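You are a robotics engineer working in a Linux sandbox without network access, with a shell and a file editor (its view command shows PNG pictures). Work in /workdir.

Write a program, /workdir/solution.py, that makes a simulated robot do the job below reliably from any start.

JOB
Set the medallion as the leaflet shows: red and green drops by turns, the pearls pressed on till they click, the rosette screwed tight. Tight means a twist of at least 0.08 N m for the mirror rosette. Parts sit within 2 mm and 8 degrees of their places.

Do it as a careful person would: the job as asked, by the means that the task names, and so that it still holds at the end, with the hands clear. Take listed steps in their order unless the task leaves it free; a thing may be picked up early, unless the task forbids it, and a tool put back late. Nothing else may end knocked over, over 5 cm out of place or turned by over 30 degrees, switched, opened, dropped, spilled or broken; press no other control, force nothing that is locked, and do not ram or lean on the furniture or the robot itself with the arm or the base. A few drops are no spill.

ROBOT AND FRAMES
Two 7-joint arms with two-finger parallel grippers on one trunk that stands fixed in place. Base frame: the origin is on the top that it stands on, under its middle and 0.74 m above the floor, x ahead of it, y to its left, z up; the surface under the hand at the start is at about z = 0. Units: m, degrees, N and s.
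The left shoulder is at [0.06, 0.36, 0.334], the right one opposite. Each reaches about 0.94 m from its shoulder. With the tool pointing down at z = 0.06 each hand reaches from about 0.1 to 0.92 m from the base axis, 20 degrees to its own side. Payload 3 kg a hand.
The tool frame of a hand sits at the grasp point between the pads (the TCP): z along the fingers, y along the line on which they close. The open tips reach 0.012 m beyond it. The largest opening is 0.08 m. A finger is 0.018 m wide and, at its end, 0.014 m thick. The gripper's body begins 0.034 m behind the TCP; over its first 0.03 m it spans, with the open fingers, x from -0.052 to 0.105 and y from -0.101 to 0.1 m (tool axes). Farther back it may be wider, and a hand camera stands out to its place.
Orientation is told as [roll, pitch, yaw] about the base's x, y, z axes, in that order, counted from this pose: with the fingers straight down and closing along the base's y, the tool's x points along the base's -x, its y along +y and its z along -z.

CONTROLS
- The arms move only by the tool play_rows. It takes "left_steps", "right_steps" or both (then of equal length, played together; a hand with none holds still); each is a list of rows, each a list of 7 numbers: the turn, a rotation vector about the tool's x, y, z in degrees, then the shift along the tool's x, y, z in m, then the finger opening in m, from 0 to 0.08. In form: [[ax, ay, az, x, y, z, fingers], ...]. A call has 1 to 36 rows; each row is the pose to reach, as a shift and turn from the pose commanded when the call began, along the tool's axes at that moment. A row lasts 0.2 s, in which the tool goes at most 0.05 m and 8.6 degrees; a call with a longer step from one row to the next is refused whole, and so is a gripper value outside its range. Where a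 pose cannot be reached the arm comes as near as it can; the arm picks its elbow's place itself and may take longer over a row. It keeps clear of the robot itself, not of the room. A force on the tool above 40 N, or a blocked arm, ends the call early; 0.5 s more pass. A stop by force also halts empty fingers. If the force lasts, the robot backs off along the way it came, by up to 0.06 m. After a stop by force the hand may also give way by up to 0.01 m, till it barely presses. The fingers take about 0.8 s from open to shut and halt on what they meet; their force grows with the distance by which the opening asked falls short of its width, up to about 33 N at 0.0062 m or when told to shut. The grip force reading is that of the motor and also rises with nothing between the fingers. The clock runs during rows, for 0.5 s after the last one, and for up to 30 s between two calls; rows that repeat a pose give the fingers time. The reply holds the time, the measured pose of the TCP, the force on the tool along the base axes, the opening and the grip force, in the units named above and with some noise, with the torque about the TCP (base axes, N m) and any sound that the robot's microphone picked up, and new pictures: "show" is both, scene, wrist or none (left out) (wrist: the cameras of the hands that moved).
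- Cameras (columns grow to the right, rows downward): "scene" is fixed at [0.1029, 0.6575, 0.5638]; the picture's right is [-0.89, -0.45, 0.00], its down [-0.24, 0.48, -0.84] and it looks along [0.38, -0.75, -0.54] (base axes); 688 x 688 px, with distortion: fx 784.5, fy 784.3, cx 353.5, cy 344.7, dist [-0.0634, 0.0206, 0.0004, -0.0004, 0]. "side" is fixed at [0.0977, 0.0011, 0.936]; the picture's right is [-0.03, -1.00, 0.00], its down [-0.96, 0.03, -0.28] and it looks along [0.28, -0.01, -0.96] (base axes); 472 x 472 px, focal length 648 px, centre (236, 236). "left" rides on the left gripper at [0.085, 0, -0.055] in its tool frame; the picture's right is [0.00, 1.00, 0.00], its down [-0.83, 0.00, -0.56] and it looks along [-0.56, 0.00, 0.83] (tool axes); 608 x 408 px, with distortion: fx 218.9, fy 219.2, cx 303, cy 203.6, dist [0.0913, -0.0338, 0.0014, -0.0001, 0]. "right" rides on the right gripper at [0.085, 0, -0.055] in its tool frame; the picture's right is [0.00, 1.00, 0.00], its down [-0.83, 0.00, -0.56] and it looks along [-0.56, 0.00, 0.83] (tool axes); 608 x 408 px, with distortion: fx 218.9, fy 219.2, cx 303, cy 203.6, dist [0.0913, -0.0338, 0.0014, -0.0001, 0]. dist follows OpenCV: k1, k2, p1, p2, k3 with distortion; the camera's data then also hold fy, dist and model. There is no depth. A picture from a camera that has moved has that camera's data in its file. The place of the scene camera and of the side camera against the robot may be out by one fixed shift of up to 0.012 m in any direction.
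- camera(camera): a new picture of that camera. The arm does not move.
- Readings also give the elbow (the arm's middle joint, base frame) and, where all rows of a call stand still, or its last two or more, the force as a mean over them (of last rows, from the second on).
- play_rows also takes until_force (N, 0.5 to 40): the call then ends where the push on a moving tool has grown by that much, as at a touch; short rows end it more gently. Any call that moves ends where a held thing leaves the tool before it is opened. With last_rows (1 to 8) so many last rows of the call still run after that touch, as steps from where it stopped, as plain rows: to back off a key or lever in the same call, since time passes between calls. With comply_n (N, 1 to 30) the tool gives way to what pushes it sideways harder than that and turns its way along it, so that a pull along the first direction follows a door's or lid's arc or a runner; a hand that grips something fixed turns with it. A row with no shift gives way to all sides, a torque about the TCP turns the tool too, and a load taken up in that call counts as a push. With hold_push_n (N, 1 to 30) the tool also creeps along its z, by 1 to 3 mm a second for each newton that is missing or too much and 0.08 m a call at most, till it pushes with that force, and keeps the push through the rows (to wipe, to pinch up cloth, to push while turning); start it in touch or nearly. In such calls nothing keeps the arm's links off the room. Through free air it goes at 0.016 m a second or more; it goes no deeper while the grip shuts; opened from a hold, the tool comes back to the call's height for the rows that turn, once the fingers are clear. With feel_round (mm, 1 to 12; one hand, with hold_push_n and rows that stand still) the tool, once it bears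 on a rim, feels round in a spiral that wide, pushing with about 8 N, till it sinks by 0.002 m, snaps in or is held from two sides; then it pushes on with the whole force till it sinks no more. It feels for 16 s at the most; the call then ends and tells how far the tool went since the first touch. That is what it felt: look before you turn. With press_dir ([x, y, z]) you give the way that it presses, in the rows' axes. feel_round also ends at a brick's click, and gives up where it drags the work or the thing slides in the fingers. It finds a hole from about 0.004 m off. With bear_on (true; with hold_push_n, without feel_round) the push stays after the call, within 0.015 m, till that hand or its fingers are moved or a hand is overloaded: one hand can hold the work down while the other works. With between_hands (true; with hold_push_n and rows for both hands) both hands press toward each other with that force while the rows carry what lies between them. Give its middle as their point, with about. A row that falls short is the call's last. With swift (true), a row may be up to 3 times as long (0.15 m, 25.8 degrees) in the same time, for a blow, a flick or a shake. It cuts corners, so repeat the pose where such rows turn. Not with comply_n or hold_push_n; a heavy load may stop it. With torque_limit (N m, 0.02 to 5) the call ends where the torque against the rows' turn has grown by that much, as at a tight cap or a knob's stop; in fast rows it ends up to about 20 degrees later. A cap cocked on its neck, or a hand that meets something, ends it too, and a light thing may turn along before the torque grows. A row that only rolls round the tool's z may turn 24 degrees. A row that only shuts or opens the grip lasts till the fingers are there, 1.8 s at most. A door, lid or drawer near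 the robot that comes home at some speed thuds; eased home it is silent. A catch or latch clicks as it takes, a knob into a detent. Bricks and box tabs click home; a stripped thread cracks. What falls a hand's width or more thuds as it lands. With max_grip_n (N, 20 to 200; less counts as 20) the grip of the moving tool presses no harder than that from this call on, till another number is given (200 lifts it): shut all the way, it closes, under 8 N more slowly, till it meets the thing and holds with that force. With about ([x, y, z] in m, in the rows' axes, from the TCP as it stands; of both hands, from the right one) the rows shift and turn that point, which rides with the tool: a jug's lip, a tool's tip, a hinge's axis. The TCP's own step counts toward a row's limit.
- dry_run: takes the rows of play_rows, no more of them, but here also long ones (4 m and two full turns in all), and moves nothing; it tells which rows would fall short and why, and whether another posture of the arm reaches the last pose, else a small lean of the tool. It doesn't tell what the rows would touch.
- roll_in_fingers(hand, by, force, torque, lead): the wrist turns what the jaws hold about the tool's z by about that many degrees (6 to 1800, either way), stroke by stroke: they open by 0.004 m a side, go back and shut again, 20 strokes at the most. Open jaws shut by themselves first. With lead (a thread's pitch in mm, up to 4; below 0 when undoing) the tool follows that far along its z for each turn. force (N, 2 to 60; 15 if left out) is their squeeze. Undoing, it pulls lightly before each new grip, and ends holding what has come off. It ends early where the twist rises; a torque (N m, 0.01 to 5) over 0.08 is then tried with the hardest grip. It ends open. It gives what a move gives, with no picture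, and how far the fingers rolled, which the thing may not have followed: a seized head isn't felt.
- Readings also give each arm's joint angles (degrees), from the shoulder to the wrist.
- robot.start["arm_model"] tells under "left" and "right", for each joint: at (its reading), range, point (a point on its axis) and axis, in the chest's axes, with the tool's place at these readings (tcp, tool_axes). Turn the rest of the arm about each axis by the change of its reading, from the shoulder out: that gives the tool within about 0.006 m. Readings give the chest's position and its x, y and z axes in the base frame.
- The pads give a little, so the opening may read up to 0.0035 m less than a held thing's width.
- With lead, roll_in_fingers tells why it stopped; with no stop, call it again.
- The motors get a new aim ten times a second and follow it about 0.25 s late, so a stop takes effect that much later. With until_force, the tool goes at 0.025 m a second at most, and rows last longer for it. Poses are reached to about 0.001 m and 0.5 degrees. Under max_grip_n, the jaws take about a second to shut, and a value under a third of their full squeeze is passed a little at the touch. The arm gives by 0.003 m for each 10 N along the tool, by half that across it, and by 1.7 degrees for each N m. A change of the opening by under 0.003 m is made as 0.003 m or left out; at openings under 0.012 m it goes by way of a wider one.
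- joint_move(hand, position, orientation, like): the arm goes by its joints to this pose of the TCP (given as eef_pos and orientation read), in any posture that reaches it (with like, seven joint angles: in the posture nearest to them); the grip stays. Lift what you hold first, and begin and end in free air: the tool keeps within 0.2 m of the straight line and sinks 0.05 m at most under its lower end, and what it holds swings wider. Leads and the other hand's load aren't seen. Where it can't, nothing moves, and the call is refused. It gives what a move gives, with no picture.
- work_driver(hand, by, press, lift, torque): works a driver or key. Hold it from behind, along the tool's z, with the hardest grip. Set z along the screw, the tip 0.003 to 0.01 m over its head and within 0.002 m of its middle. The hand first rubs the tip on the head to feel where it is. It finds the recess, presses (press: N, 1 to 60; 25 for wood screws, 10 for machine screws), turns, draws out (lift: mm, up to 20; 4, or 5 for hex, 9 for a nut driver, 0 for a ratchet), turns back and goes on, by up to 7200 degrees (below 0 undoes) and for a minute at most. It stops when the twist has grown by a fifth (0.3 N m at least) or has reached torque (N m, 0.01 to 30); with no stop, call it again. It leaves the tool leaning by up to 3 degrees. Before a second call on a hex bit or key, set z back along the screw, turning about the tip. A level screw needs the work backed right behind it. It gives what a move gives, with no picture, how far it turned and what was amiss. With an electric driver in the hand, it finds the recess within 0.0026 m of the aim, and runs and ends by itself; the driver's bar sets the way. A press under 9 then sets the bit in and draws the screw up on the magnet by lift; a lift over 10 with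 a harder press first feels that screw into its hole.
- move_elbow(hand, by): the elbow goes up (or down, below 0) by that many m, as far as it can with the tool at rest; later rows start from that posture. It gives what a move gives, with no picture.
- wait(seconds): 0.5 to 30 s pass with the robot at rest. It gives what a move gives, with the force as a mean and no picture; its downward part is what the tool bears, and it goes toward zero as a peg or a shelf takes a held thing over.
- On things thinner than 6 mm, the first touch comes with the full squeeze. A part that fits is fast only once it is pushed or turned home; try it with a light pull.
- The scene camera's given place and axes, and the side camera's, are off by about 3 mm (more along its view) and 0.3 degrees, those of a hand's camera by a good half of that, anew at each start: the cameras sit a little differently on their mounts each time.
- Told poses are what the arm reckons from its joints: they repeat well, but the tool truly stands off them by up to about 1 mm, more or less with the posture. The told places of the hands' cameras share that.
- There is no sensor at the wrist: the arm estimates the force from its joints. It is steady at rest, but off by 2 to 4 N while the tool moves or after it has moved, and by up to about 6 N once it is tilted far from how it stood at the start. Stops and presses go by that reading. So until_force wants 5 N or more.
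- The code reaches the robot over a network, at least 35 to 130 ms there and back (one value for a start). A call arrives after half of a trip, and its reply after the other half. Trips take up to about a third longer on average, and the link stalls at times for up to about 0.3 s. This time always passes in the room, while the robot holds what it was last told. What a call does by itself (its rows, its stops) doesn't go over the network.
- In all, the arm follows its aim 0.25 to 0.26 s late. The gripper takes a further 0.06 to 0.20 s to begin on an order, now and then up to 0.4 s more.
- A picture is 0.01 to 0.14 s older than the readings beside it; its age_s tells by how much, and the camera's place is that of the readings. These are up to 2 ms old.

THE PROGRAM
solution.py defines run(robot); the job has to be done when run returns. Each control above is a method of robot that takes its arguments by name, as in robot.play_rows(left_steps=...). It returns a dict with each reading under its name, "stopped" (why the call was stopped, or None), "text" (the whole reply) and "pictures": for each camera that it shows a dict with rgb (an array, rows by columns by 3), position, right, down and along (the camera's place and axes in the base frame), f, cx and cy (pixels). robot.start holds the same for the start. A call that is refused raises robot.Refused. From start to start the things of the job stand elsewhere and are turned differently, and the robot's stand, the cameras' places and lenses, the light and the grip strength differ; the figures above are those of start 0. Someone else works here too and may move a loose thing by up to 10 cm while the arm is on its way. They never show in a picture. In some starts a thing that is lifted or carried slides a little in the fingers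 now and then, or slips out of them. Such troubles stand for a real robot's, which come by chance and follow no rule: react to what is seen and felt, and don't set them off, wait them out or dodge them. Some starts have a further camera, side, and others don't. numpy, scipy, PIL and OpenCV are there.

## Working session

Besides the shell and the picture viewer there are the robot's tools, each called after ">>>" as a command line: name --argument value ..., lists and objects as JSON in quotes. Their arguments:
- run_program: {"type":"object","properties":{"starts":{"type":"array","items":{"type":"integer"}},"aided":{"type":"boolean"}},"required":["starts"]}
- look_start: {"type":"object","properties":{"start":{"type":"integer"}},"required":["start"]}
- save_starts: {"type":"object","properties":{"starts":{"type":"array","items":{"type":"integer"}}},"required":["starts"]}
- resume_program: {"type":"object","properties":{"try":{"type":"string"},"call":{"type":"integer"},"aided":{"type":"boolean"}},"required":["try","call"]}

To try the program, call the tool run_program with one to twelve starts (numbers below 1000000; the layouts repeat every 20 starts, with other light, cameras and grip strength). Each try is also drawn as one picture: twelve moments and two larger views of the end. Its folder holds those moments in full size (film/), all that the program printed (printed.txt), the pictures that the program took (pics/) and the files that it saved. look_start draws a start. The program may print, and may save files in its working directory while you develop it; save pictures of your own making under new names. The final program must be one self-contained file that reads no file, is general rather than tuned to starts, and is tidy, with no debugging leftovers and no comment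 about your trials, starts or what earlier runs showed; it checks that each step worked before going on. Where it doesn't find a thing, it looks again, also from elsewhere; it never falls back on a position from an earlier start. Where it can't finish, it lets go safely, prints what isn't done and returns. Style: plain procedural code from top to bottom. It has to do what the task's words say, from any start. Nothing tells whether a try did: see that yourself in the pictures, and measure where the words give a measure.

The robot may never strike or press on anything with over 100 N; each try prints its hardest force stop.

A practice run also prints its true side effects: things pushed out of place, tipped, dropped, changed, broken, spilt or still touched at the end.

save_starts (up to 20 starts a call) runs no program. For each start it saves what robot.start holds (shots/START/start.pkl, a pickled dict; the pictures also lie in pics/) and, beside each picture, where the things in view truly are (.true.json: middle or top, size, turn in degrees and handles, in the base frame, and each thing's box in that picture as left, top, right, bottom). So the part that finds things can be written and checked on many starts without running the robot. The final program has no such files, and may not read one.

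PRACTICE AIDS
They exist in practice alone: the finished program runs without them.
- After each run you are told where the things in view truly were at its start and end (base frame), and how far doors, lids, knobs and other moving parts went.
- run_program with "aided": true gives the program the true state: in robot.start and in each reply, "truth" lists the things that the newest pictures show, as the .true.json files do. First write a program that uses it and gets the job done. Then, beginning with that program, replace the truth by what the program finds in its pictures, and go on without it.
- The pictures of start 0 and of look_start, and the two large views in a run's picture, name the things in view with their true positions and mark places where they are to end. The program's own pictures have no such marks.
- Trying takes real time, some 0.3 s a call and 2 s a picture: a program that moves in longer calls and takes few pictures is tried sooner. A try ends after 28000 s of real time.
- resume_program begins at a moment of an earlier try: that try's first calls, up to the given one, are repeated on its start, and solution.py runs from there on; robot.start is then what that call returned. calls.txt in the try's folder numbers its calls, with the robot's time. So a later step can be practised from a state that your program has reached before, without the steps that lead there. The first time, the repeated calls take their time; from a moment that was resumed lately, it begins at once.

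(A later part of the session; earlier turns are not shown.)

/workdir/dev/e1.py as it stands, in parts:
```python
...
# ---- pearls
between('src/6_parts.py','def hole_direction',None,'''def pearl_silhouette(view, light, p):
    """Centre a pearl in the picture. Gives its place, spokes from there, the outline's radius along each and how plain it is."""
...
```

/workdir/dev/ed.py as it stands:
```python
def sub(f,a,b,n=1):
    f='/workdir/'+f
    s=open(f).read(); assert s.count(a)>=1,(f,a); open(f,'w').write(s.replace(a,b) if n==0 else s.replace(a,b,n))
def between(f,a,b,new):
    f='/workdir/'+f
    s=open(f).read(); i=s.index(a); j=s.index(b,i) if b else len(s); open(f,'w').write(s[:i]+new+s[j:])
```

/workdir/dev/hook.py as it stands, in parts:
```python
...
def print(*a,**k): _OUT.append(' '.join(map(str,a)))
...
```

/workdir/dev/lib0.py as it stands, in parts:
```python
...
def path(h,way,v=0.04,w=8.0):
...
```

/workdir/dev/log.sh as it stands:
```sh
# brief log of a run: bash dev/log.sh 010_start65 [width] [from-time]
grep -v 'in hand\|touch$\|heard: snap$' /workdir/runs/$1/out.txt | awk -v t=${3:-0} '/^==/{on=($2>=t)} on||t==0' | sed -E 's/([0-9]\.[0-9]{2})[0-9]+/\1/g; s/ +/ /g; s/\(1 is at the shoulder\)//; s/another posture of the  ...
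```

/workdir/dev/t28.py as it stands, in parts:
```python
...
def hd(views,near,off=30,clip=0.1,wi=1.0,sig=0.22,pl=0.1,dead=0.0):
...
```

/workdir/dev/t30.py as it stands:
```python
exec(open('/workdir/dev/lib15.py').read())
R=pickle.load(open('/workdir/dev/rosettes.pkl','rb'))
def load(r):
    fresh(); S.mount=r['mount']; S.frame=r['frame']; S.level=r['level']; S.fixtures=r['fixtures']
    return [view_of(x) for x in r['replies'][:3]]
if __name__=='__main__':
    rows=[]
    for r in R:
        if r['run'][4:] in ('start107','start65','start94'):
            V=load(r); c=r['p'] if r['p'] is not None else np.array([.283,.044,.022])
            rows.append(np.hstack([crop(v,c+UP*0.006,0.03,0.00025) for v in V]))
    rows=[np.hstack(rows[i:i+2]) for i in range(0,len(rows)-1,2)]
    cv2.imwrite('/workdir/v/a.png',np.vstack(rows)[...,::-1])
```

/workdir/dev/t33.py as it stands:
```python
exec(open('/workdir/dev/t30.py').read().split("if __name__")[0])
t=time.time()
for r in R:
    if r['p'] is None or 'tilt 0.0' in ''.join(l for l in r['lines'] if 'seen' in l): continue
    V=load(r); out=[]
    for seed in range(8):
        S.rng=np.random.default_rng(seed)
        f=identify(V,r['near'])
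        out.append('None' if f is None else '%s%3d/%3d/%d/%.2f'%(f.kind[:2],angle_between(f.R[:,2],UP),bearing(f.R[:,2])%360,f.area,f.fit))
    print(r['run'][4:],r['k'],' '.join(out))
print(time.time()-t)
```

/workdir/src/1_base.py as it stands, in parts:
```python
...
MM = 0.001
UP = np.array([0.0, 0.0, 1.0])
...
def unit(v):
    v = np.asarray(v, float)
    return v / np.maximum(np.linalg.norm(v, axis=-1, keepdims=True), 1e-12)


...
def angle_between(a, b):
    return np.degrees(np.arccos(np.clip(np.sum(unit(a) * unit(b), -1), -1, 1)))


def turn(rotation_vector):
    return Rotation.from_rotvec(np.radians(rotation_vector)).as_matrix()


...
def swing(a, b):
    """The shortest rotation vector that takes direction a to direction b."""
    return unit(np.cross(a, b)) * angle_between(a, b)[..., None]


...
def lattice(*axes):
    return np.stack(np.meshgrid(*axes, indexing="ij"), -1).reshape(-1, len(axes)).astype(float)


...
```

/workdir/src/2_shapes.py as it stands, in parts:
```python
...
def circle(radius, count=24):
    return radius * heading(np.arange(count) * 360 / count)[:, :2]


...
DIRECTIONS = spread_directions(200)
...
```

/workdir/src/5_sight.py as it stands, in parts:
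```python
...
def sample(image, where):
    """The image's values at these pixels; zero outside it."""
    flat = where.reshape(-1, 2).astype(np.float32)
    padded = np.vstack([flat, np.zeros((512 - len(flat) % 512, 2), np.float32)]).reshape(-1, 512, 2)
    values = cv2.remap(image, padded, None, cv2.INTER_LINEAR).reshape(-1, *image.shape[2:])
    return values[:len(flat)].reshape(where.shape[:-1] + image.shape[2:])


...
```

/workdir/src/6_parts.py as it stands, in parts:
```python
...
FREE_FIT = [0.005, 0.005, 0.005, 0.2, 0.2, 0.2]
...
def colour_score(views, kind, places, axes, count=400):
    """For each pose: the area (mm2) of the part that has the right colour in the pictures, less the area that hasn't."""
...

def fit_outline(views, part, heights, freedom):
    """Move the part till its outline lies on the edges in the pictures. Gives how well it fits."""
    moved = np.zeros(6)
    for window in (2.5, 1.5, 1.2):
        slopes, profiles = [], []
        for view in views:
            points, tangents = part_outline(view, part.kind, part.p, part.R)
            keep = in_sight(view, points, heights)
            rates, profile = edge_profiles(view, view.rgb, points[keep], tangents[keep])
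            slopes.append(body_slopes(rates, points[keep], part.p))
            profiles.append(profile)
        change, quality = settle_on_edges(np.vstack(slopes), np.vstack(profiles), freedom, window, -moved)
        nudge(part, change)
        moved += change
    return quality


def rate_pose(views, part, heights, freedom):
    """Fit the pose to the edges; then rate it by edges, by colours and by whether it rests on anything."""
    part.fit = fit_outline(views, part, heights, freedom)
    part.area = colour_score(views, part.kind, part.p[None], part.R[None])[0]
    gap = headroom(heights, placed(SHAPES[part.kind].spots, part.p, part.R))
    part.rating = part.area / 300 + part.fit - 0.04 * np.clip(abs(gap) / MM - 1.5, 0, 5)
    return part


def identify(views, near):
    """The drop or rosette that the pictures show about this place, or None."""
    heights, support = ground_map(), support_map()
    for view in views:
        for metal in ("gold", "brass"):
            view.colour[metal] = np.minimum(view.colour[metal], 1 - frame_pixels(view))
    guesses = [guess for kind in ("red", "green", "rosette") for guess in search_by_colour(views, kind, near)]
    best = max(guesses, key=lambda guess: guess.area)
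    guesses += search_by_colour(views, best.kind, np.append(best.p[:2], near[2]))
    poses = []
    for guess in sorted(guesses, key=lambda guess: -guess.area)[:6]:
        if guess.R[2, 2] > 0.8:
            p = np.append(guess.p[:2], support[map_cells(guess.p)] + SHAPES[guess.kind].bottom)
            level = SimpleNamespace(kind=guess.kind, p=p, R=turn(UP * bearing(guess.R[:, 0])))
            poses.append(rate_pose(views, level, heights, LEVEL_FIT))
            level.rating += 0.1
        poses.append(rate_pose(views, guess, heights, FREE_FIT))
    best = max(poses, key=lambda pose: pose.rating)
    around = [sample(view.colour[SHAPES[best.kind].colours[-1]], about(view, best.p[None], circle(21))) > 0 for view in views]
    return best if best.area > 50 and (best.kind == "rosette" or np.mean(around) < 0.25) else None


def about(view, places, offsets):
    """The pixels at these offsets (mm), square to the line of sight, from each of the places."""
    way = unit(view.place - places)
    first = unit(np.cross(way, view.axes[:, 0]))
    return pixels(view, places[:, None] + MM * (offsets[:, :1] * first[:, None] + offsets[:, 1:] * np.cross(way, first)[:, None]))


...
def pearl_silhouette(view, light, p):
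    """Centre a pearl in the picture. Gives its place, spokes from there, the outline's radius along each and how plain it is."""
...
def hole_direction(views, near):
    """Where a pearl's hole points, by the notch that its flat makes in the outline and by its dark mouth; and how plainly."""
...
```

```bash
cd /workdir && python - <<'E'
import sys; sys.path.insert(0,'dev')
from ed import *
sub('src/6_parts.py','''def fit_outline(views, part, heights, freedom):''','''def other_tilts(views, guess):
    """A round part at many tilts about a guess, each shifted to where its colours fit best."""
    axes = turn(swing(UP, DIRECTIONS[DIRECTIONS @ guess.R[:, 2] > 0.4]))
    places = np.tile(guess.p, (len(axes), 1))
    for step in (3, 2, 1, 0.5):
        tried = places[:, None] + lattice(*[[0, -step, step]] * 3) * MM
        scores = colour_score(views, guess.kind, tried.reshape(-1, 3), np.repeat(axes, 27, 0), 200)
        places = tried[np.arange(len(axes)), scores.reshape(-1, 27).argmax(1)]
    return [SimpleNamespace(kind=guess.kind, p=p, R=R) for p, R in zip(places, axes)]


def fit_outline(views, part, heights, freedom):''')
sub('src/6_parts.py','''part.rating = part.area / 300 + part.fit''','''part.rating = 2 * part.area / (abs(part.area) + 450) + part.fit''')
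sub('src/6_parts.py','''    best = max(poses, key=lambda pose: pose.rating)
''','''    if best.kind == "rosette" and best.R[2, 2] < 0.3:
        poses += [rate_pose(views, guess, heights, FREE_FIT) for guess in other_tilts(views, best)]
    best = max(poses, key=lambda pose: pose.rating)
''')
E
python dev/t33.py
```

```text
start77 0 ro140/  5/733/0.64 ro140/  5/723/0.63 ro140/  5/720/0.64 ro140/  5/722/0.64 ro140/  5/722/0.64 ro140/  6/728/0.63 ro141/  5/705/0.64 ro140/  5/721/0.64
start77 1 ro178/268/963/0.72 ro178/265/962/0.72 ro178/273/969/0.73 ro178/273/983/0.72 ro178/265/963/0.72 ro178/272/971/0.73 ro178/264/962/0.72 ro178/275/961/0.73
start77 2 ro177/252/965/0.74 ro177/253/973/0.74 ro177/249/963/0.73 ro177/253/974/0.73 ro177/253/975/0.73 ro177/252/967/0.73 ro177/255/973/0.74 ro178/261/973/0.73
start77 3 ro178/273/973/0.73 ro178/277/971/0.73 ro178/278/973/0.73 ro178/276/972/0.73 ro178/282/972/0.73 ro178/272/975/0.73 ro178/275/973/0.73 ro178/278/972/0.73
start78 0 ro 58/  2/371/0.60 ro 58/  2/351/0.61 ro 58/  2/364/0.60 ro 58/  2/357/0.61 ro 58/  2/350/0.60 ro 58/  2/356/0.61 ro 58/  2/353/0.61 ro 58/  2/368/0.61
start78 1 ro  0/196/179/0.57 ro  0/187/186/0.57 ro  0/198/181/0.57 ro  0/199/180/0.57 ro  0/197/179/0.56 ro  0/200/185/0.56 ro  0/196/179/0.57 ro  0/199/179/0.57
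start80 0 ro 55/  0/387/0.60 ro 56/359/404/0.61 ro 56/  0/387/0.60 ro 56/  0/387/0.60 ro 56/  0/404/0.60 ro 56/  0/390/0.60 ro 56/  0/404/0.60 ro 56/  0/399/0.60
start80 1 ro 57/ 91/421/0.55 ro 56/ 92/428/0.54 ro 56/ 92/415/0.55 ro 56/ 92/418/0.54 ro 56/ 92/430/0.53 ro 57/ 91/419/0.55 ro 56/ 92/422/0.54 ro 57/ 92/413/0.55
start97 0 ro140/  5/722/0.62 ro148/  2/727/0.62 ro148/  2/726/0.61 ro140/  6/726/0.62 ro140/  6/719/0.62 ro140/  5/727/0.62 ro148/  1/758/0.59 ro148/  1/730/0.61
start97 1 ro178/310/839/0.58 ro178/320/838/0.58 ro178/308/840/0.58 ro177/283/840/0.58 ro178/307/835/0.58 ro178/313/840/0.58 ro178/309/838/0.58 ro178/321/838/0.58
start97 2 ro178/318/757/0.59 ro178/302/744/0.59 ro178/311/743/0.58 ro178/307/768/0.58 ro178/312/766/0.59 ro178/314/734/0.59 ro178/307/769/0.58 ro178/309/769/0.58
start97 3 ro 57/ 69/286/0.59 ro 57/ 69/291/0.59 ro 57/ 69/281/0.59 ro 57/ 69/297/0.59 ro 58/ 73/308/0.61 ro 58/ 73/302/0.61 ro 58/ 73/314/0.61 ro 55/ 70/280/0.61
start100 0 ro 56/  2/390/0.56 ro 59/  2/379/0.57 ro 59/  2/382/0.58 ro 59/  2/393/0.58 ro 59/  2/385/0.58 ro 59/  2/374/0.57 ro 59/  2/388/0.58 ro 59/  2/382/0.57
200.85194087028503
```

```bash
cd /workdir && for r in runs/01[012]_*; do awk -v r=$r '/^==/{k=$4} /seen/{k=$2} /in hand/{ if(k=="rosette") print substr(r,10), k, $0}' $r/out.txt; done | sed -E 's/ +/ /g' | cut -c1-150; echo; for r in runs/01[12]_*; do awk -v r=$r '/^==/{k=$4} /seen/{k=$2} /in hand/{l=$0} /slipped/{ print substr(r,10), k, l}' $r/out.txt; done | sed -E 's/ +/ /g' | cut -c1-150
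```

```text
start65 rosette in hand [-0.5 -0. 15.2] moved [-0.4 0. 0.1] [-0. -0. -0.6] 0.67
start65 rosette in hand [ 0.1 0.1 15.3] moved [0.7 0.1 0.2] [ 0. -0. 1.2] 0.62
start69 rosette in hand [-0.7 -0.1 15. ] moved [-0.3 -0.1 0.1] [ 0. -0. -0.1] 0.65
start69 rosette in hand [ 0. 0. 15.3] moved [0.7 0.1 0.3] [ 0. 0. -2.3] 0.65
start74 rosette in hand [-0.6 0.1 16.1] moved [-0.2 0.1 0. ] [-0. -0. 2.6] 0.72
start74 rosette in hand [ 0.2 0.1 16.4] moved [ 0.9 -0. 0.2] [-0. 0. 2.4] 0.61
start78 rosette in hand [ 0. -0.2 15.6] moved [-0.6 -0.1 0.1] [ 0. -0. -0.9] 0.65
start78 rosette in hand [ 0.1 -0.1 15.7] moved [0.1 0.2 0.1] [ 0. -0. -1.8] 0.69
start80 rosette in hand [-0.7 -0.3 15.2] moved [-0.6 -0.3 0.1] [ 0. 0. -0.2] 0.64
start80 rosette in hand [-0. 0. 15.4] moved [0.7 0.3 0.2] [ 0. 0. -1.1] 0.64
start87 rosette in hand [-0.7 -0.1 15.6] moved [-0.2 -0.1 0.1] [-0. -0. -0.1] 0.68
start87 rosette in hand [-1. 0.1 15.7] moved [-0.3 0.2 0.1] [-0. 0. -2.1] 0.68
start100 rosette in hand [-0.4 -0. 16.2] moved [-0.4 -0. 0.1] [ 0. 0. -0.7] 0.69
start100 rosette in hand [-0.4 -0.2 16.3] moved [ 0. -0.2 0.1] [-0. -0. -0.] 0.66
start107 rosette in hand [-0.2 -0.1 15.6] moved [-0.4 -0.1 -0. ] [ 0. 0. -1.1] 0.69
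start107 rosette in hand [ 0.1 1.8 15.7] moved [0.3 1.8 0. ] [-0. 0. -0.7] 0.48
start91 rosette in hand [-0.9 0.1 15.5] moved [-0.7 0.1 0. ] [0. 0. 0.2] 0.67
start91 rosette in hand [ 0. 0.2 15.6] moved [0.9 0.1 0.2] [-0. -0. -1.3] 0.67
start94 rosette in hand [-1.1 0.3 15. ] moved [-0.6 0.3 0.1] [0. 0. 2.3] 0.58
start94 rosette in hand [-0.4 -0. 15.2] moved [ 0.7 -0.3 0.2] [0. 0. 1.8] 0.59
start97 rosette in hand [-0.4 -0.4 16.2] moved [-0. -0.4 0.2] [ 0. -0. -0.3] 0.62
start97 rosette in hand [-0.7 0. 16.2] moved [-0.2 0.4 0. ] [ 0. -0. -2.7] 0.59

start107 rosette in hand [ 0.1 1.8 15.7] moved [0.3 1.8 0. ] [-0. 0. -0.7] 0.48
start89 red in hand [ 7.2 -0.1 11.4] moved [1.3 0.4 0.2] [-0. 0. 0.6] 0.74
start97 green in hand [-3.2 -0.2 11.5] moved [ 1.3 -0. 0.2] [-0. -0. -3.2] 0.77
```

```bash
cd /workdir && bash dev/log.sh 012_start100 170 | grep -v "lowered\|frame\|home?\|press\|grip \[" | awk '/pearl/{on=1} on' | head -90
```

```text
== 490.1 right pearl [400. 106. 16.]
 hole 6 1.86 34.71 0.89 0.93
 seen pearl [400.4 105.9 16. ] tilt 0.0 yaw 3.76e-12 0
 plan True 0.0 [400.4 105.9 24. ] [ 0. 0. 125.] 0.02
== 550.4 right pearl [ 404.5 -194. 16. ]
 hole 3 1.52 31.87 0.89 0.92
 seen pearl [ 404.5 -193. 15.9] tilt 0.0 yaw -1.81e-12 0
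 plan True 0.0 [ 404.5 -193. 23.9] [ 0. 0. 95.] 0.02
 pushed 2.1 [-0.3, -3.5, 0.7]
== 595.1 right pearl [295. 238. 6.]
 hole 6 0.61 83.08 0.50 0.49
 seen pearl [296.6 237.7 5.5] tilt 0.0 yaw 4.58e-11 0
 plan True 0.05 [296.6 237.7 13.5] [ 0. 0. 120.] 0.02
== 666.2 left pearl [361. 163. 16.]
 hole 3 0.62 67.14 0.97 0.95
 seen pearl [362.1 162. 15.4] tilt 0.0 yaw -1.79e-11 0
 plan True 0.1 [362.1 162. 23.4] [ 0. 0. -145.] 0.02
== 713.4 left pearl [ 275.5 -210.5 16. ]
 hole 3 0.64 31.08 0.81 0.92
 seen pearl [ 276.2 -210.9 15.3] tilt 0.0 yaw 1.77e-12 0
 plan True 0.02 [ 276.2 -210.9 23.3] [ 0. 0. -130.] 0.02
== 761.6 left pearl [227.5 -75.5 6. ]
 hole 6 15.73 76.46 0.53 0.65
 seen pearl [228.2 -76.5 6.2] tilt 0.0 yaw 1.62e-11 0
 costs None 1.64
 plan False 1.65 [223.2 -76.5 12.7] [ 0. 0. 180.] 0.02
 down [ 0.7 -0.6 -0.2] [279.6 37.8 23.3] [-0.1, 0.1, -119.7] tilt 4.97
== 820.9 left pearl [282.7 41.4 15.9]
 hole 6 18.42 75.33 0.75 0.91
 seen pearl [282.3 41.5 16.5] tilt 75.33 yaw -23.31 0
 costs None 2.26
 plan False 2.27 [280.1 38.3 25.2] [ 0. 24. -125.] 0.02
 down [-0. -0.4 -0.2] [283.9 45.4 26. ] [-0.1, -24.9, -120] tilt 26.54
== 867.1 left pearl [282. 41.6 17.3]
 not there
survey [ 0.4 -0. 0. ] [('rosette', [489, -131, 11], 63, 1.0), ('pearl', [268, 19, 16], 0, 0.78), ('pearl', [498, 292, 6], 0, 0.15), ('pearl', [478, 300, 6], 0, 0.07), ('p
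== 899.2 right pearl [268. 19. 16.]
 hole 6 26.05 127.18 0.84 0.92
 seen pearl [268.4 18.3 16.6] tilt 127.18 yaw -34.14 0
 costs None 4.81
 plan False 4.81 [270.1 23. 25.1] [ 0. 45. 70.] 0.02
 down [ 0.1 0.3 -0.8] [279.7 36.1 25.7] [0.1, -25, 74.9] tilt 57.19
== 957.5 right pearl [282.1 42.3 17.3]
 hole 6 25.30 68.82 0.74 0.88
 seen pearl [279.7 45.4 16.7] tilt 68.82 yaw -5.65 0
 costs None 1.57
 plan False 1.57 [281.1 50.6 24.5] [ 0. 35. 75.] 0.02
 down [-0.2 -1.2 0.7] [280.8 37.5 26.2] [0.2, -24.9, 74.9] tilt 11.92
== 1005.1 right pearl [281.8 40.8 17.3]
 hole 6 0.97 26.20 0.86 0.93
 seen pearl [282.3 38.4 15.8] tilt 0.0 yaw 9.31e-12 0
 plan True 0.0 [282.3 38.4 23.8] [ 0. 0. 130.] 0.02
== 1066.4 right rosette [ 488.8 -131.4 11.2]
 seen rosette [ 488. -131.3 14. ] tilt 59.50 yaw 63.43 346.67
 costs None 2.30
 plan False 2.31 [ 491.9 -131.1 25.2] [ 0. 12. 0.] 0.04
 down [0.7 0.7 1.7] [281.6 37.4 35.9] [0.3, -29.7, 74.9] tilt 17.76
== 1106.4 right rosette [282.6 42.6 25.8]
 seen rosette [282. 38.7 22.5] tilt 0.0 yaw -163.62 97.50
 plan True 0.0 [282. 38.7 38. ] [ 0. 0. 130.] 0.04
 >> 642 roll_in_fingers fingers rolled: 540.0 / strokes: 4
 rolled [370. -40.5 63.5] [-0.3, -0.3, -60.5]
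 >> 643 roll_in_fingers fingers rolled: 540.0 / strokes: 4
 rolled [371. -41.8 61.8] [-0.1, 0.1, -60.4]
 >> 644 roll_in_fingers fingers rolled: 12.0 / strokes: 2 / stopped: the twist at the wrist rose to the torque asked for
 rolled [370.8 -41.7 61.6] [-0.1, 0.1, -85.1]
 >> 646 play_rows right hand OOR: row 6 (row 6: joint 7 at its end ; short by 0.00 m and 8.0 degrees)
 >> 648 play_rows right hand OOR: row 1 (row 1: joint 7 at its end ; short by 0.00 m and 7.0 degrees)
 >> 650 play_rows right hand OOR: row 1 (row 1: joint 7 at its end ; short by 0.00 m and 7.0 degrees)
 >> 652 play_rows right hand OOR: row 1 (row 1: joint 7 at its end ; short by 0.00 m and 7.0 degrees)
 >> 654 play_rows right hand OOR: row 1 (row 1: joint 7 at its end ; short by 0.00 m and 7.0 degrees)
 >> 656 play_rows right hand OOR: row 1 (row 1: joint 7 at its end ; short by 0.00 m and 7.0 degrees)
== 1235.4 right red [395.2 -26.8 40.7]
 >> 658 play_rows right hand OOR: row 1 (row 1: joint 7 at its end ; short by 0.00 m and 7.0 degrees)
 >> 660 play_rows right hand OOR: row 1 (row 1: joint 7 at its end ; short by 0.00 m and 7.0 degrees)
 >> 662 play_rows right hand OOR: row 1 (row 1: joint 7 at its end ; short by 0.00 m and 7.0 degrees)
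 seen red [395.5 -24. 45.8] tilt 66.51 yaw 9.96 150.88
 >> 664 dry_run right hand would fall short: row 1, 2, 3, 4, 5, 6, 7, 8, 9, 10, 11, 12, 13 (row 1: the arm would meet the robot's body; short by 0.00 m and 6.0 degrees; A
 >> 665 dry_run right hand would fall short: row 1, 2, 3, 4, 5, 6, 7, 8, 9, 10, 11, 12, 13, 14, 15, 16, 17, 18, 19, 20, 21, 22, 23, 24, 25, 26, 27 (row 1: the arm would m
 costs None None
 no grip
== 1241.8 right red [345. -26.5 40.7]
 >> 666 play_rows right hand OOR: row 1 (row 1: joint 7 at its end ; short by 0.00 m and 7.0 degrees)
 >> 668 play_rows right hand OOR: row 1 (row 1: joint 7 at its end ; short by 0.00 m and 7.0 degrees)
 >> 670 play_rows right hand OOR: row 1 (row 1: joint 7 at its end ; short by 0.00 m and 7.0 degrees)
 seen red [341. -31.7 32.1] tilt 4.82 yaw 146.16 124.07
 costs None None
 no grip
== 1266.1 right red [395.5 -24. 45.8]
 >> 672 play_rows right hand OOR: row 1 (row 1: joint 7 at its end ; short by 0.00 m and 7.0 degrees)
```

```bash
cd /workdir && bash dev/log.sh 012_start100 170 1260 | grep -v "lowered\|press\|grip \[\|joint 7 at its" | head -70; python - <<'E'
import pickle
L=pickle.load(open('/workdir/runs/012_start100/log.pkl','rb'))
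for k in list(range(632,652)):
    t,n,kw,r=L[k]
    if 'right_eef_pos' in r: print(k,n,r['t'],r['right_eef_pos'],r['right_orientation'],r['right_joint angles'])
print(L[0][3]['arm_model']['right'])
E
```

```text
== 1266.1 right red [395.5 -24. 45.8]
 seen red [395.5 -23.9 45.8] tilt 65.26 yaw 10.18 150.02
 >> 678 dry_run right hand would fall short: row 1, 2, 3, 4, 5, 6, 7, 8, 9, 10, 11, 12, 13 (row 1: the arm would meet the robot's body; short by 0.00 m and 6.0 degrees; A
 costs None None
 no grip
== 1290.8 right red [341. -31.7 32.1]
 seen red [334.8 -38.2 20.4] tilt 11.44 yaw 149.24 194.51
 costs None None
 no grip
== 1316.7 right red [334.8 -38.2 20.4]
 seen red [331.6 -45.1 11.1] tilt 15.11 yaw 151.88 216.37
 costs None None
 no grip
== 1341.1 right red [331.6 -45.1 11.1]
 seen red [326.5 -53.4 0.8] tilt 35.80 yaw 149.36 244.22
 costs None None
 no grip
== 1366.0 right red [326.5 -53.4 0.8]
 seen red [324. -56.4 -4.9] tilt 37.44 yaw 153.19 252.67
 costs None None
 no grip
== 1391.8 right red [324. -56.4 -4.9]
 seen red [322.2 -59.7 -8.9] tilt 37.47 yaw 149.39 258.33
 costs None None
 no grip
 >> 709 play_rows right hand OOR: row 1 (row 1: the arm would meet the robot's body; short by 0.01 m and 7.0 degrees)
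 >> 710 play_rows right hand OOR: row 1 (row 1: the arm would meet the robot's body; short by 0.03 m and 0.0 degrees)
== 1442.2 left red [395.5 -23.9 45.8]
 seen red [395.5 -26.1 40.3] tilt 0.0 yaw 28.89 147.27
== 1454.1 right red [322.2 -59.7 -8.9]
 >> 716 play_rows right hand OOR: row 7 (row 7: the arm would meet the robot's body; short by 0.04 m and 6.0 degrees)
 not there
survey [ 0.4 -0. 0. ] [('green', [397, -56, 40], 0, 1.0), ('green', [373, -13, 45], 22, 1.0), ('green', [335, -60, 40], 86, 1.0), ('pearl', [358, -48, 40], 0, 0.1), ('pea
survey [ 0.4 -0. 0. ] [('red', [344, -27, 40], 13, 1.0), ('green', [369, -9, 40], 0, 1.0), ('green', [396, -57, 45], 27, 1.0), ('green', [345, -56, 41], 0, 1.0), ('pearl'
== 1540.1 left red [343.7 -26.5 40. ]
 seen red [346. -26.1 40.7] tilt 0.0 yaw 153.96 106.70
== 1547.3 left green [369. -9.3 40.5]
 seen green [370.5 -12.5 40.4] tilt 0.0 yaw 89.84 134.10
== 1552.7 left green [396.2 -57. 44.7]
 seen green [395.8 -55.3 40.6] tilt 0.0 yaw -29.53 105.37
== 1558.2 left green [345.5 -55.9 40.6]
 not there
survey [ 0.4 -0. 0. ] [('green', [344, -55, 40], 22, 1.0), ('pearl', [381, -41, 40], 0, 0.27), ('pearl', [502, 292, 6], 0, 0.15), ('pearl', [486, 301, 6], 0, 0.08), ('pea
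 unwind [-62.6, -46.1, 113, 121.1, 40.2, 58.5, -63.7] [56.4, -3.9, -6.1, 141.5, -0.8, 42.4, -69.1]
== 1604.1 right green [344.1 -55.1 40. ]
 seen green [345.4 -55.8 40.7] tilt 0.0 yaw -150.62 89.18
 frame 0.65 [370.4 -41. 34.1] -0.21
 home? red -90 [ 0.2 -0. 0.4] 0.68
 home? red 30 [-0.2 0.5 -0.1] 0.62
 home? red 150 [ 0.1 -0.6 -1.2] 0.59
 home? green 90 [-0.6 -0.1 -0.7] 0.63
 home? green -30 [ 1.6 0. -0. ] 0.58
 home? green -150 [ 0.2 -0.2 -0. ] 0.55
 home? pearl 0 [ 0.1 -0. 0.4] 0.74
 home? pearl 60 [ 0.2 -0.3 -0.2] 0.83
 home? pearl 120 [ 0.1 -0.2 -0.1] 0.84
 home? pearl 180 [0.3 0.1 0.2] 0.82
 home? pearl 240 [ 0.2 -0.1 -0.8] 0.83
 home? pearl 300 [0.7 0.2 1.3] 0.88
 home? rosette 0 [-0.2 -0.3 0.5] 0.64
END 1618.2 []
632 play_rows 1122.4 [0.2819, 0.0389, 0.0429] [0.1, 0.3, 130.5] [52.5, 21.1, 6.6, 143.9, -10.0, 15.6, -62.1]
633 play_rows 1123.8 [0.2822, 0.0389, 0.0386] [-0.4, -0.1, 130.0] [52.6, 21.9, 6.4, 144.1, -10.1, 13.9, -61.6]
634 play_rows 1125.3 [0.2822, 0.0389, 0.0386] [-0.4, -0.1, 130.0] [52.6, 21.9, 6.4, 144.1, -10.1, 13.9, -61.6]
635 play_rows 1126.8 [0.2822, 0.0386, 0.0533] [-0.5, -0.1, 129.9] [51.6, 19.3, 7.6, 144.8, -9.2, 15.9, -62.3]
636 play_rows 1128.4 [0.3711, -0.0411, 0.0858] [0.1, -0.1, 119.6] [39.2, 12.4, 5.9, 147.5, -3.4, 20.3, -71.5]
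637 play_rows 1129.4 [0.3699, -0.0399, 0.0829] [0.1, 0.0, 119.6] [39.4, 13.0, 5.8, 147.4, -3.7, 19.8, -71.1]
638 play_rows 1130.6 [0.37, -0.0399, 0.077] [0.1, 0.0, 119.6] [42.2, 13.9, 3.3, 147.3, -2.3, 19.0, -72.1]
639 play_rows 1131.4 [0.3712, -0.0408, 0.0742] [0.1, 0.0, 120.2] [41.9, 14.4, 3.3, 147.1, -2.5, 18.5, -72.7]
640 play_rows 1132.2 [0.3715, -0.0407, 0.0719] [0.1, 0.0, 119.7] [42.0, 14.8, 3.2, 147.1, -2.5, 18.2, -72.2]
641 play_rows 1134.5 [0.37, -0.0406, 0.0651] [-0.3, 0.0, 119.6] [42.4, 16.0, 2.9, 147.2, -3.0, 16.6, -71.6]
642 roll_in_fingers 1166.1 [0.37, -0.0405, 0.0635] [-0.3, -0.3, -60.5] [69.8, 17.6, -20.4, 146.2, 18.9, 18.5, 92.8]
643 roll_in_fingers 1207.0 [0.371, -0.0418, 0.0618] [-0.1, 0.1, -60.4] [69.2, 17.9, -19.8, 146.3, 20.1, 17.9, 91.5]
644 roll_in_fingers 1220.6 [0.3708, -0.0417, 0.0616] [-0.1, 0.1, -85.1] [74.0, 18.6, -23.9, 146.0, 24.5, 18.5, 113.0]
645 play_rows 1222.6 [0.3705, -0.0418, 0.0908] [-0.1, 0.1, -85.1] [85.3, 14.5, -35.8, 147.0, 22.7, 22.8, 114.5]
646 play_rows 1224.7 [0.3505, -0.0336, 0.091] [-0.1, 0.0, -120.1] [133.5, 56.7, -77.4, 142.3, 77.0, 57.0, 118.9]
647 play_rows 1225.7 [0.3507, -0.034, 0.0908] [-0.1, -0.1, -120.0] [133.5, 56.7, -77.3, 142.3, 76.9, 57.0, 118.9]
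648 play_rows 1226.6 [0.3507, -0.034, 0.0908] [-0.1, -0.1, -120.0] [133.5, 56.7, -77.3, 142.3, 76.9, 57.0, 118.9]
649 play_rows 1227.6 [0.3507, -0.034, 0.0908] [-0.1, 0.0, -120.0] [133.5, 56.7, -77.3, 142.3, 76.9, 57.0, 118.9]
650 play_rows 1228.4 [0.3507, -0.034, 0.0908] [-0.1, 0.0, -120.0] [133.5, 56.7, -77.3, 142.3, 76.9, 57.0, 118.9]
651 play_rows 1229.5 [0.3507, -0.034, 0.0908] [-0.1, -0.1, -120.0] [133.5, 56.7, -77.3, 142.3, 76.9, 57.0, 118.9]
{'at': [5.23, -21.17, 5.86, 145.67, 2.58, 55.41, 9.28], 'range': [[-164.0, 164.0], [-99.0, 99.0], [-164.0, 164.0], [6.0, 174.0], [-164.0, 164.0], [-33.0, 179.0], [-209.0, 119.0]], 'point': [[0.06, -0.36, 0.0], [0.06, -0.36, 0.0], [-0.0536, -0.3704, 0.2947], [0.0218, -0.355, 0.3243], [0.3794, -0.2931, 0.1742], [0.3794, -0.2931, 0.1742], [0.4663, -0.2789, 0.0673]], 'axis': [[0.0, 0.0, 1.0], [-0.0912, 0.9958, 0.0], [-0.3596, -0.0329, 0.9325], [-0.1856, 0.9819, -0.0369], [0.8126, 0.1323, -0.5676], [-0.1606, 0.987, 0.0002], [0.0002, 0.0002, -1.0]], 'slides': [False, False, False, False, False, False, False], 'tcp': [0.4663, -0.2789, -0.0327], 'tool_axes': [[-1.0, 0.0007, -0.0002], [0.0007, 1.0, 0.0002], [0.0002, 0.0002, -1.0]]}
```

```bash
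cd /workdir && cat dev/t16.py dev/t23.py dev/t19.py dev/t28.py; bash dev/log.sh 012_start89 170 | grep -v "frame\|home?\|press\|grip \[" | awk '/pearl/{on=1} on' | cut -c1-140 | head -100
```

```text
# add the pearl inspections of more runs to dev/pearls.pkl
exec(open('/workdir/dev/lib15.py').read())
out=pickle.load(open('/workdir/dev/pearls.pkl','rb'))
for run in sys.argv[1:]:
    L=load_lazy(run); calib(L); E=[e for e in episodes(run) if e['kind']=='pearl' and e['p'] is not None]
    out=[d for d in out if d['run']!=run]
    for k,e in enumerate(E[:22]):
        txt='\n'.join(e['lines']); good='home? pearl' in txt; refused=txt.count('lowered')>4 and not good
        R=[r for t,nn,kw,r in L[1:] if r.get('pictures') and e['t']<r['t']<=e['end']]
        V=[]; n=int(re.search(r'hole (\d)',txt)[1])
        for r in R[:n]:
            v=view_of(r); V.append(SimpleNamespace(hand=v.hand,lens=v.lens,tool=v.tool,opening=v.opening,place=v.place,axes=v.axes))
        on_felt=bool((abs((e['p']-S.board.p)@S.board.R)[:2]<[0.1,0.22]).all())
        out.append(dict(run=run,k=k,p=e['p'],views=V,label='up' if good else 'tipped' if refused else '?',felt=on_felt))
    print(run,len(E),len(out))
pickle.dump(out,open('/workdir/dev/pearls.pkl','wb'))
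exec(open('/workdir/dev/env.py').read())
fresh()
D=pickle.load(open('/workdir/dev/pearls.pkl','rb'))
for d in D:
    for v in d['views']: v.rgb=cv2.GaussianBlur(v.lens['rgb'].astype(np.float32),(0,0),0.7)
for lab in ('up','tipped','?'):
  for felt in (True,False):
    r=[]
    for d in D:
        if d['label']==lab and d['felt']==felt:
            h,e=hole_direction(d['views'],d['p']); r.append(f"{d['run'][-2:]}/{d['k']}({len(d['views'])}):{e:.1f}@{angle_between(-h,UP):.0f}")
    print(lab,felt,' '.join(r))
exec(open('/workdir/dev/env.py').read())
fresh(); D=pickle.load(open('/workdir/dev/pearls.pkl','rb'))
rows=[]
for a in sys.argv[1:]:
    r,k=a.split('/'); d=[d for d in D if d['run'].endswith('start'+r) and d['k']==int(k)][0]
    ims=[]
    for v in d['views']:
        v.rgb=cv2.GaussianBlur(v.lens['rgb'].astype(np.float32),(0,0),0.7)
        light=np.log(v.rgb[...,:2].mean(2)+30); light=np.minimum(light,0.1+np.median(sample(light,about(v,d['p'][None],circle(3.5)))))
        q,spokes,radius,plain=pearl_silhouette(v,light,d['p'])
        ims.append(crop(v,q,0.012,0.00014,[((q+spokes*radius[:,None])[abs(radius-PEARL_RADIUS)>0.25*MM],(255,0,255))],gam=0.7))
    ims+=[ims[0]*0]*(6-len(ims)); rows.append(np.hstack(ims))
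cv2.imwrite('/workdir/v/a.png',cv2.cvtColor(np.vstack(rows),cv2.COLOR_RGB2BGR))
exec(open('/workdir/dev/env.py').read())
fresh(); D=pickle.load(open('/workdir/dev/pearls.pkl','rb'))
for d in D:
    d['id']=d['run'].split('start')[1]+'/'+str(d['k'])
    if d['id'] in ('89/1','89/6','89/8','89/10'): d['label']='up'
    if d['id'] in ('89/2','89/7','89/9','89/11','69/9','69/10','69/16','74/6','74/53','78/7','80/46'): d['label']='tipped'
    for v in d['views']: v.rgb=cv2.GaussianBlur(v.lens['rgb'].astype(np.float32),(0,0),0.7)
def hd(views,near,off=30,clip=0.1,wi=1.0,sig=0.22,pl=0.1,dead=0.0):
    holes, evidence = HOLES, 0
    for view in views:
        light = np.log(view.rgb[..., :2].mean(2) + off); k=(100+off)/130; light=light*k
        light = np.minimum(light, clip + np.median(sample(light, about(view, near[None], circle(3.5)))))
        p, spokes, radius, plain = pearl_silhouette(view, light, near)
        outward, facing = holes @ spokes.T, holes @ unit(view.place - p)
        middle = np.arctan2(facing[:, None], outward)
        half = np.arccos(np.minimum(PEARL_FLAT / np.hypot(facing[:, None], outward), 1))
        rims = PEARL_RADIUS * np.where(outward > PEARL_FLAT, np.cos([half + middle, half - abs(middle)]), 1)
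        like=lambda m: 1/(1+(np.maximum(abs(m)-dead*MM,0)/(sig*MM))**2)
        notched=np.maximum(wi*like(radius-rims[0]),like(radius-rims[1])); whole=like(radius-PEARL_RADIUS)
        mouth = p + holes * 5.5 * MM
        dark = np.sort(sample(light, pixels(view, mouth + AROUND)), 0)[1] - sample(light, pixels(view, mouth))
        evidence = evidence + (notched - whole) @ plain + 6 * np.clip(2 * facing - 0.9, 0, 1) * np.clip(dark * 4 - 0.4, -0.5, 1.5)
    return holes[evidence.argmax()], evidence.max()
HOLES=spread_directions(2500); sw=unit(np.cross(HOLES,[3,5,1])); AROUND=np.stack([a*sw+b*np.cross(HOLES,sw) for a,b in circle(3.3*MM,8)])
def test(**k):
    R={}
    for d in D:
        if d['felt'] and d['label']!='?': R.setdefault((d['label'],len(d['views'])),[]).append((round(float(hd(d['views'],d['p'],**k)[1]),1),d['id']))
    print(k); 
    for key,r in sorted(R.items()):
        r=sorted(r,reverse=key[0]=='up'); print('   ',key,len(r),' '.join(f'{a}({b})' for a,b in r[:6]),'med',r[len(r)//2][0],flush=True)
if __name__=='__main__':
    for k in eval(sys.argv[1]): test(**k)
== 449.2 right pearl [ 338.5 -126.5 16. ]
 hole 3 1.71 28.01 0.95 0.96
 seen pearl [ 339.3 -126.5 15.5] tilt 0.0 yaw 1.58e-11 0
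 plan True 0.06 [ 339.3 -126.5 23.5] [ 0. 0. 85.] 0.02
 lowered [[0.2, 1.1, 0.2], [0.6, -0.3, -0.1], [-0.9, -0.5, -0.4]] [-0.2 -0.4 -1.3] height 1.3 [0.4, -1.2, 0.1]
== 491.7 right pearl [350.5 89.5 16. ]
 hole 6 6.16 81.51 0.90 0.93
 seen pearl [351.8 90.4 15.6] tilt 81.51 yaw -3.00 0
 costs None 2.34
 plan False 2.34 [351.8 95.9 23.4] [-0. 35. 90.] 0.02
 down [-0.9 0.4 0.2] [280.5 37. 27.4] [-0.1, -25, 75.1] tilt 21.85
== 538.6 right pearl [281.2 42.4 17.5]
 hole 6 12.79 80.72 0.81 0.90
 seen pearl [283.3 37.7 16.5] tilt 80.72 yaw -4.93 0
 costs None 1.96
 plan False 1.97 [282.3 31.7 24.2] [ -0. -24. 80.] 0.02
 down [ 0.2 0.4 -0. ] [277.8 45.5 25.8] [0, 45, 134.9] tilt 12.42
== 588.1 right pearl [282.1 42.3 16.9]
 hole 6 3.66 93.00 0.87 0.93
 seen pearl [280. 43.7 15.6] tilt 0.0 yaw 2.89e-12 0
 plan True 0.0 [280. 43.7 23.6] [ 0. 0. 130.] 0.02
 lowered [[0.3, -0.3, 0.5], [-0.1, 0.1, -0.2], [-0.5, 0.2, 0.2]] [ 0.3 -0.3 -1.9] height 1.9 [0.9, 1.3, 0.7]
== 646.1 right pearl [256. 182.5 16. ]
 hole 6 2.77 90.48 0.80 0.90
 seen pearl [258.1 182.4 15.7] tilt 0.0 yaw 5.80e-12 0
 plan True 0.0 [258.1 182.4 23.7] [ 0. 0. 140.] 0.02
 lowered [[0.1, -0.3, 0.3], [-0.2, -0.3, -0.1], [0.2, -0.2, -0.1]] [-0.1 -0.1 -4.9] height 4.9 [0.4, -1, -1.2]
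 pushed 3.6 [0, -1.2, -1]
 lowered [[-0.2, -0.3, -0.4], [0.2, 0.5, -0.1], [-0, -0.7, 0.3]] [-0.6 0.3 -2.2] height 2.2 [1.4, 1.4, 0.6]
== 714.0 right pearl [ 289. -305. 6.]
 >> 424 play_rows right hand OOR: row 4 (row 4: joint 4 at its end ; short by 0.01 m and 0.0 degrees)
 >> 426 play_rows right hand OOR: row 1 (row 1: joint 4 at its end ; short by 0.00 m and 5.0 degrees)
 >> 428 play_rows right hand OOR: row 2 (row 2: joint 4 at its end ; short by 0.00 m and 3.0 degrees)
 >> 430 play_rows right hand OOR: row 6 (row 6: joint 4 at its end ; short by 0.00 m and 3.0 degrees)
 hole 6 7.83 130.66 0.63 0.75
 seen pearl [ 289.5 -305.9 5.3] tilt 0.0 yaw -6.92e-12 0
 costs None 2.23
 plan False 2.24 [ 290.1 -304.5 15. ] [ 0. 24. 65.] 0.02
 down [-0.3 -0.1 -0.5] [281.1 42.2 26. ] [0, 20, 135.2] tilt 4.08
== 758.7 right pearl [281.7 41.9 15.6]
 hole 6 4.37 81.51 0.83 0.92
 seen pearl [281.2 41.8 15.6] tilt 81.51 yaw -3.00 0
 costs None 2.05
 plan False 2.05 [281.2 47.2 23.4] [-0. 35. 90.] 0.02
 down [-0.1 0.4 -0.2] [281.3 37.1 27.7] [0.5, -25, 75.1] tilt 21.95
== 805.3 right pearl [281.8 42.4 17.1]
 hole 6 10.89 70.04 0.82 0.90
 seen pearl [280.7 40.6 16.3] tilt 70.04 yaw -16.89 0
 costs None 1.87
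 plan False 1.88 [279. 36.9 23.6] [ 0. -12. 65.] 0.02
 down [-0.3 -0.1 -0.8] [279.3 45.6 25.8] [0, 45.2, 135.4] tilt 12.83
== 851.8 right pearl [281.8 41.9 17.6]
 hole 6 4.19 84.65 0.86 0.92
 seen pearl [280.3 44.2 15.5] tilt 84.65 yaw 5.37 0
 costs None 2.20
 plan False 2.21 [279.9 49.1 24. ] [ 0. 45. 95.] 0.02
 down [ 0.1 0. -0.7] [279.5 35.4 25.7] [0.3, -25.1, 74.9] tilt 15.03
== 900.4 right pearl [282. 42. 16.5]
 hole 6 16.75 80.11 0.78 0.90
 seen pearl [281. 40. 16.4] tilt 80.11 yaw -15.04 0
 costs None 1.99
 plan False 1.99 [277.9 34.7 24.1] [ -0. -24. 60.] 0.02
 down [-0.1 -0.1 -1.1] [278.7 46.6 26.4] [0.3, 45.1, 135.1] tilt 15.08
== 948.7 right pearl [281.9 41.9 15.8]
 hole 6 4.50 82.11 0.88 0.92
 seen pearl [279.8 43. 15.9] tilt 82.11 yaw 7.64 0
 costs None 2.08
 plan False 2.08 [279.3 48.4 23.7] [ 0. 35. 95.] 0.02
 down [-0. 0.3 -0.1] [280.6 37.5 27.5] [0.5, -25, 75] tilt 22.31
== 996.4 right pearl [281.9 42.3 17.2]
 hole 6 26.41 115.56 0.80 0.90
 seen pearl [280.1 34.8 16.6] tilt 115.56 yaw -27.92 0
 costs None 4.20
 plan False 4.2 [278.5 28.9 24.2] [ 0. -24. 75.] 0.02
 down [-0.1 0.2 -0.9] [278.2 46. 26.4] [-0.2, 44.9, 135] tilt 46.86
== 1044.2 right pearl [282. 42.2 17. ]
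 hole 6 3.59 84.65 0.85 0.92
 seen pearl [281.2 43.1 16.5] tilt 0.0 yaw -1.25e-11 0
 plan True 0.0 [281.2 43.1 24.5] [ 0. 0. 130.] 0.02
 lowered [[0.2, 0.4, 0.2], [-0.3, -0.4, -0.2], [-0.3, -0.4, 0.2]] [-0.1 -0.3 -6.5] height 6.5 [2.1, 2.3, 1.2]
 lowered [[-0.6, 0.2, 0.1], [0.8, 0.4, -0.4], [-0.5, -0.1, -0.2]] [-0.4 -0.3 -6.5] height 6.5 [0.4, 0.4, -0.8]
 lowered [[-0.3, -0.6, -0.5], [-0.5, -0, -0.4], [0.8, -0.2, -0.1]] [-0.4 0.1 -6. ] height 6.0 [2.2, 2.2, -0.4]
 lowered [[-0, -0.1, 0.2], [-0.2, -0.3, -0.5], [-0.8, -0.2, -0]] [-0.4 -0.4 -6.4] height 6.4 [1.7, 1.7, -1]
 lowered [[0, -0.2, -0.7], [-0.4, 0.4, 0.5], [0.1, -0.1, -0.4]] [-0.1 0.2 -6.1] height 6.1 [1.3, 0, -0.2]
 down [-0. -0.1 0.4] [281.8 42.1 23.3] [0, 0.1, 134.8] tilt 0.22
== 1115.3 right pearl [282. 41.9 16.1]
 hole 6 4.74 77.97 0.74 0.92
 seen pearl [281.9 41.9 16.7] tilt 77.97 yaw 5.59 0
 costs None 1.73
 plan False 1.74 [281.4 47.3 24.5] [ 0. 35. 95.] 0.02
 down [-0.3 -0. 0.8] [280.8 37.6 26. ] [0, -25.4, 75] tilt 18.02
== 1161.4 right pearl [281.7 42. 17.9]
 hole 6 18.35 142.93 0.59 0.93
 seen pearl [284.1 35.6 16.8] tilt 142.93 yaw 3.62 0
 costs None 5.54
 plan False 5.54 [282.5 29.7 24.5] [ 0. -24. 75.] 0.02
 down [-0.1 -0. -0.9] [277.9 45.7 25.9] [-0.3, 45.2, 134.7] tilt 75.12
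== 1208.3 right pearl [281.9 42. 16.9]
 hole 6 6.11 78.95 0.81 0.92
 seen pearl [282.2 42.3 16.5] tilt 78.95 yaw -0.47 0
```

```bash
cd /workdir && python dev/t16.py 012_start100 012_start107 012_start91 012_start94 012_start97 2>&1 | tail -3; cat > dev/t34.py <<'E'
exec(open('/workdir/dev/t28.py').read().split('def hd(')[0])
def tri(views,near):
    A=np.zeros((3,3)); b=np.zeros(3)
    for view in views:
        light = np.log(view.rgb[..., :2].mean(2) + 30)
        light = np.minimum(light, 0.1 + np.median(sample(light, about(view, near[None], circle(3.5)))))
        p=pearl_silhouette(view, light, near)[0]; w=unit(p-view.place); M=np.eye(3)-np.outer(w,w); A+=M; b+=M@p
    return np.linalg.solve(A,b)
if __name__=='__main__':
  for run in sorted({d['run'] for d in D}):
    s=[]
    for d in D:
        if d['run']==run and d['p'][2]>0.012:
            h,e=hole_direction(d['views'],d['p'])
            s.append('%s%d(%d) %.1f|%.1f e%.0f@%.0f'%(d['label'][0].upper(),d['k'],len(d['views']),d['p'][2]*1e3,tri(d['views'],d['p'])[2]*1e3,e,angle_between(-h,UP)))
    print(run[4:],'  '.join(s))
E
python dev/t34.py
```

```text
012_start91 8 173
012_start94 9 173
012_start97 7 173
start65 U0(3) 15.4|15.3 e1@28  U1(3) 15.5|15.5 e0@65  U2(3) 15.7|15.7 e0@38  U3(4) 15.5|15.5 e0@70  U5(3) 15.3|15.2 e0@59  U6(3) 15.3|15.5 e1@85
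start67 U0(3) 15.7|15.6 e2@72  U1(3) 15.7|15.6 e3@32  U2(3) 15.4|15.5 e1@69  U3(3) 15.3|15.1 e1@55  U4(4) 16.1|15.5 e13@47
start68 U0(3) 15.9|15.9 e1@71  U1(3) 15.6|15.6 e0@70  U2(3) 15.6|15.6 e0@60  U3(3) 16.0|15.9 e1@75  U5(3) 15.5|15.5 e0@67
start69 U0(3) 15.6|15.5 e1@71  U1(3) 15.5|15.5 e0@68  U2(3) 15.7|15.6 e1@89  U4(3) 15.7|15.6 e1@72  U5(3) 15.3|15.3 e2@72  T7(3) 16.4|16.4 e16@86  T8(6) 16.6|16.6 e18@80  T9(6) 16.5|16.5 e18@81  T10(6) 16.6|16.7 e35@115  T11(3) 16.8|16.8 e3@40  T12(6) 16.7|16.7 e6@39  T13(6) 16.6|16.6 e30@70  T14(6) 16.4|16.3 e28@68  T16(6) 16.6|16.6 e28@68  U17(6) 15.8|15.8 e1@26
start74 U0(3) 16.0|16.0 e1@71  U1(3) 15.7|15.7 e2@74  U2(3) 15.6|15.6 e3@76  T6(6) 16.5|16.6 e27@115  T7(3) 16.2|16.1 e6@70  T8(6) 16.5|16.4 e11@70  T9(6) 16.5|16.5 e7@69  T10(6) 16.4|16.5 e6@70  T11(6) 16.5|16.5 e8@70  T12(6) 16.5|16.5 e11@71  T14(6) 16.3|16.4 e13@69  T18(6) 16.4|16.5 e10@69  T22(6) 16.5|16.5 e18@67  T26(6) 16.4|16.4 e16@66  T30(6) 16.3|16.3 e19@69  T34(6) 16.4|16.4 e25@68  T38(6) 16.3|16.4 e25@69  T42(6) 16.4|16.4 e25@70  T46(6) 16.5|16.6 e23@68  T50(6) 16.3|16.3 e22@68  T53(6) 16.4|16.4 e17@67  U54(6) 15.6|15.7 e0@22
start77 U0(3) 15.6|15.6 e1@72  U1(3) 15.6|15.7 e0@68  U2(3) 15.6|15.6 e1@74  U4(3) 15.7|15.7 e1@58  U6(3) 15.6|15.4 e1@122
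start78 U0(3) 15.5|15.5 e1@33  U1(3) 15.5|15.5 e1@72  U2(3) 15.9|15.9 e1@71  U3(3) 15.6|15.6 e1@62  T5(3) 16.6|16.5 e7@70  T6(6) 16.5|16.5 e14@70  T7(6) 16.4|16.5 e15@69  U8(6) 15.6|15.6 e1@26  U9(3) 15.6|15.4 e1@70
start80 U0(3) 15.5|15.5 e1@72  U1(3) 15.6|15.6 e1@70  U3(3) 15.1|15.2 e1@28  U4(3) 15.4|15.4 e1@66  T6(3) 16.1|16.2 e10@67  T7(6) 16.1|16.2 e24@71  T8(6) 16.2|16.2 e23@70  T9(6) 16.2|16.3 e24@70  T10(6) 16.2|16.2 e25@69  T11(6) 16.2|16.1 e26@70  T13(6) 16.3|16.4 e28@69  T17(6) 16.2|16.3 e23@71  T21(6) 16.1|16.2 e11@70  T25(6) 16.2|16.2 e5@70  T29(6) 16.1|16.2 e14@74  T33(6) 16.1|16.3 e14@69  T37(6) 16.2|16.3 e11@70  T41(6) 16.1|16.3 e11@70  T45(6) 16.1|16.2 e12@68  T46(6) 16.2|16.4 e13@69  U47(6) 15.5|15.5 e0@28
start87 U0(3) 15.8|15.7 e4@88  U1(3) 15.6|15.5 e3@74  U2(3) 15.9|16.0 e2@90  U3(3) 15.6|15.4 e6@83  U5(3) 15.2|15.0 e2@82  U8(3) 15.5|15.5 e1@86
start100 U0(6) 16.0|16.1 e2@39  U1(3) 15.9|15.8 e1@29  U3(3) 15.4|15.4 e1@33  U4(3) 15.3|15.4 e1@32  ?6(6) 16.5|16.7 e18@75  ?7(6) 16.6|16.7 e26@127  ?8(6) 16.7|16.9 e24@70  U9(6) 15.8|16.0 e2@77
start107 U0(3) 15.5|15.5 e1@26  U1(3) 15.6|15.6 e1@69  U2(3) 15.8|15.8 e2@65  U3(6) 15.9|16.1 e1@33  U5(6) 15.7|15.7 e1@27
start89 U0(3) 15.5|15.6 e1@27  U1(6) 15.6|15.6 e7@82  T2(6) 16.5|16.5 e13@81  U3(6) 15.6|15.7 e4@93  U4(6) 15.7|15.5 e3@81  U6(6) 15.6|15.7 e5@82  T7(6) 16.3|16.4 e10@70  U8(6) 15.5|15.6 e5@83  T9(6) 16.4|16.4 e17@80  U10(6) 15.9|15.8 e4@82  T11(6) 16.6|16.7 e27@116  T12(6) 16.5|16.5 e4@37  ?13(6) 16.7|16.7 e4@78  ?14(6) 16.8|16.8 e19@144  ?15(6) 16.5|16.6 e6@76  ?16(6) 16.5|16.5 e13@123  ?17(6) 16.4|16.4 e15@71  ?18(6) 15.6|15.6 e3@37  ?19(6) 16.8|16.9 e41@171  ?20(6) 16.6|16.6 e32@123  ?21(6) 16.1|16.2 e10@66
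start91 U0(3) 15.5|15.5 e1@28  U1(3) 15.8|15.7 e1@84  U2(6) 15.6|15.7 e1@33  U4(3) 15.3|15.2 e0@46  ?6(6) 16.0|16.1 e9@66  U7(6) 15.3|15.4 e0@28
start94 U0(3) 15.7|15.8 e2@74  U1(3) 15.6|15.6 e2@72  U2(3) 15.0|15.1 e1@71  ?4(6) 15.4|15.5 e29@115  ?5(6) 16.9|17.0 e13@81  U6(6) 16.4|16.5 e1@83
start97 U0(3) 15.7|15.6 e0@28  U1(3) 15.2|15.1 e1@29  U2(6) 14.2|14.8 e1@31  U4(6) 15.6|15.7 e0@22  U5(3) 15.3|15.3 e1@72  U6(6) 15.1|15.1 e0@35
```

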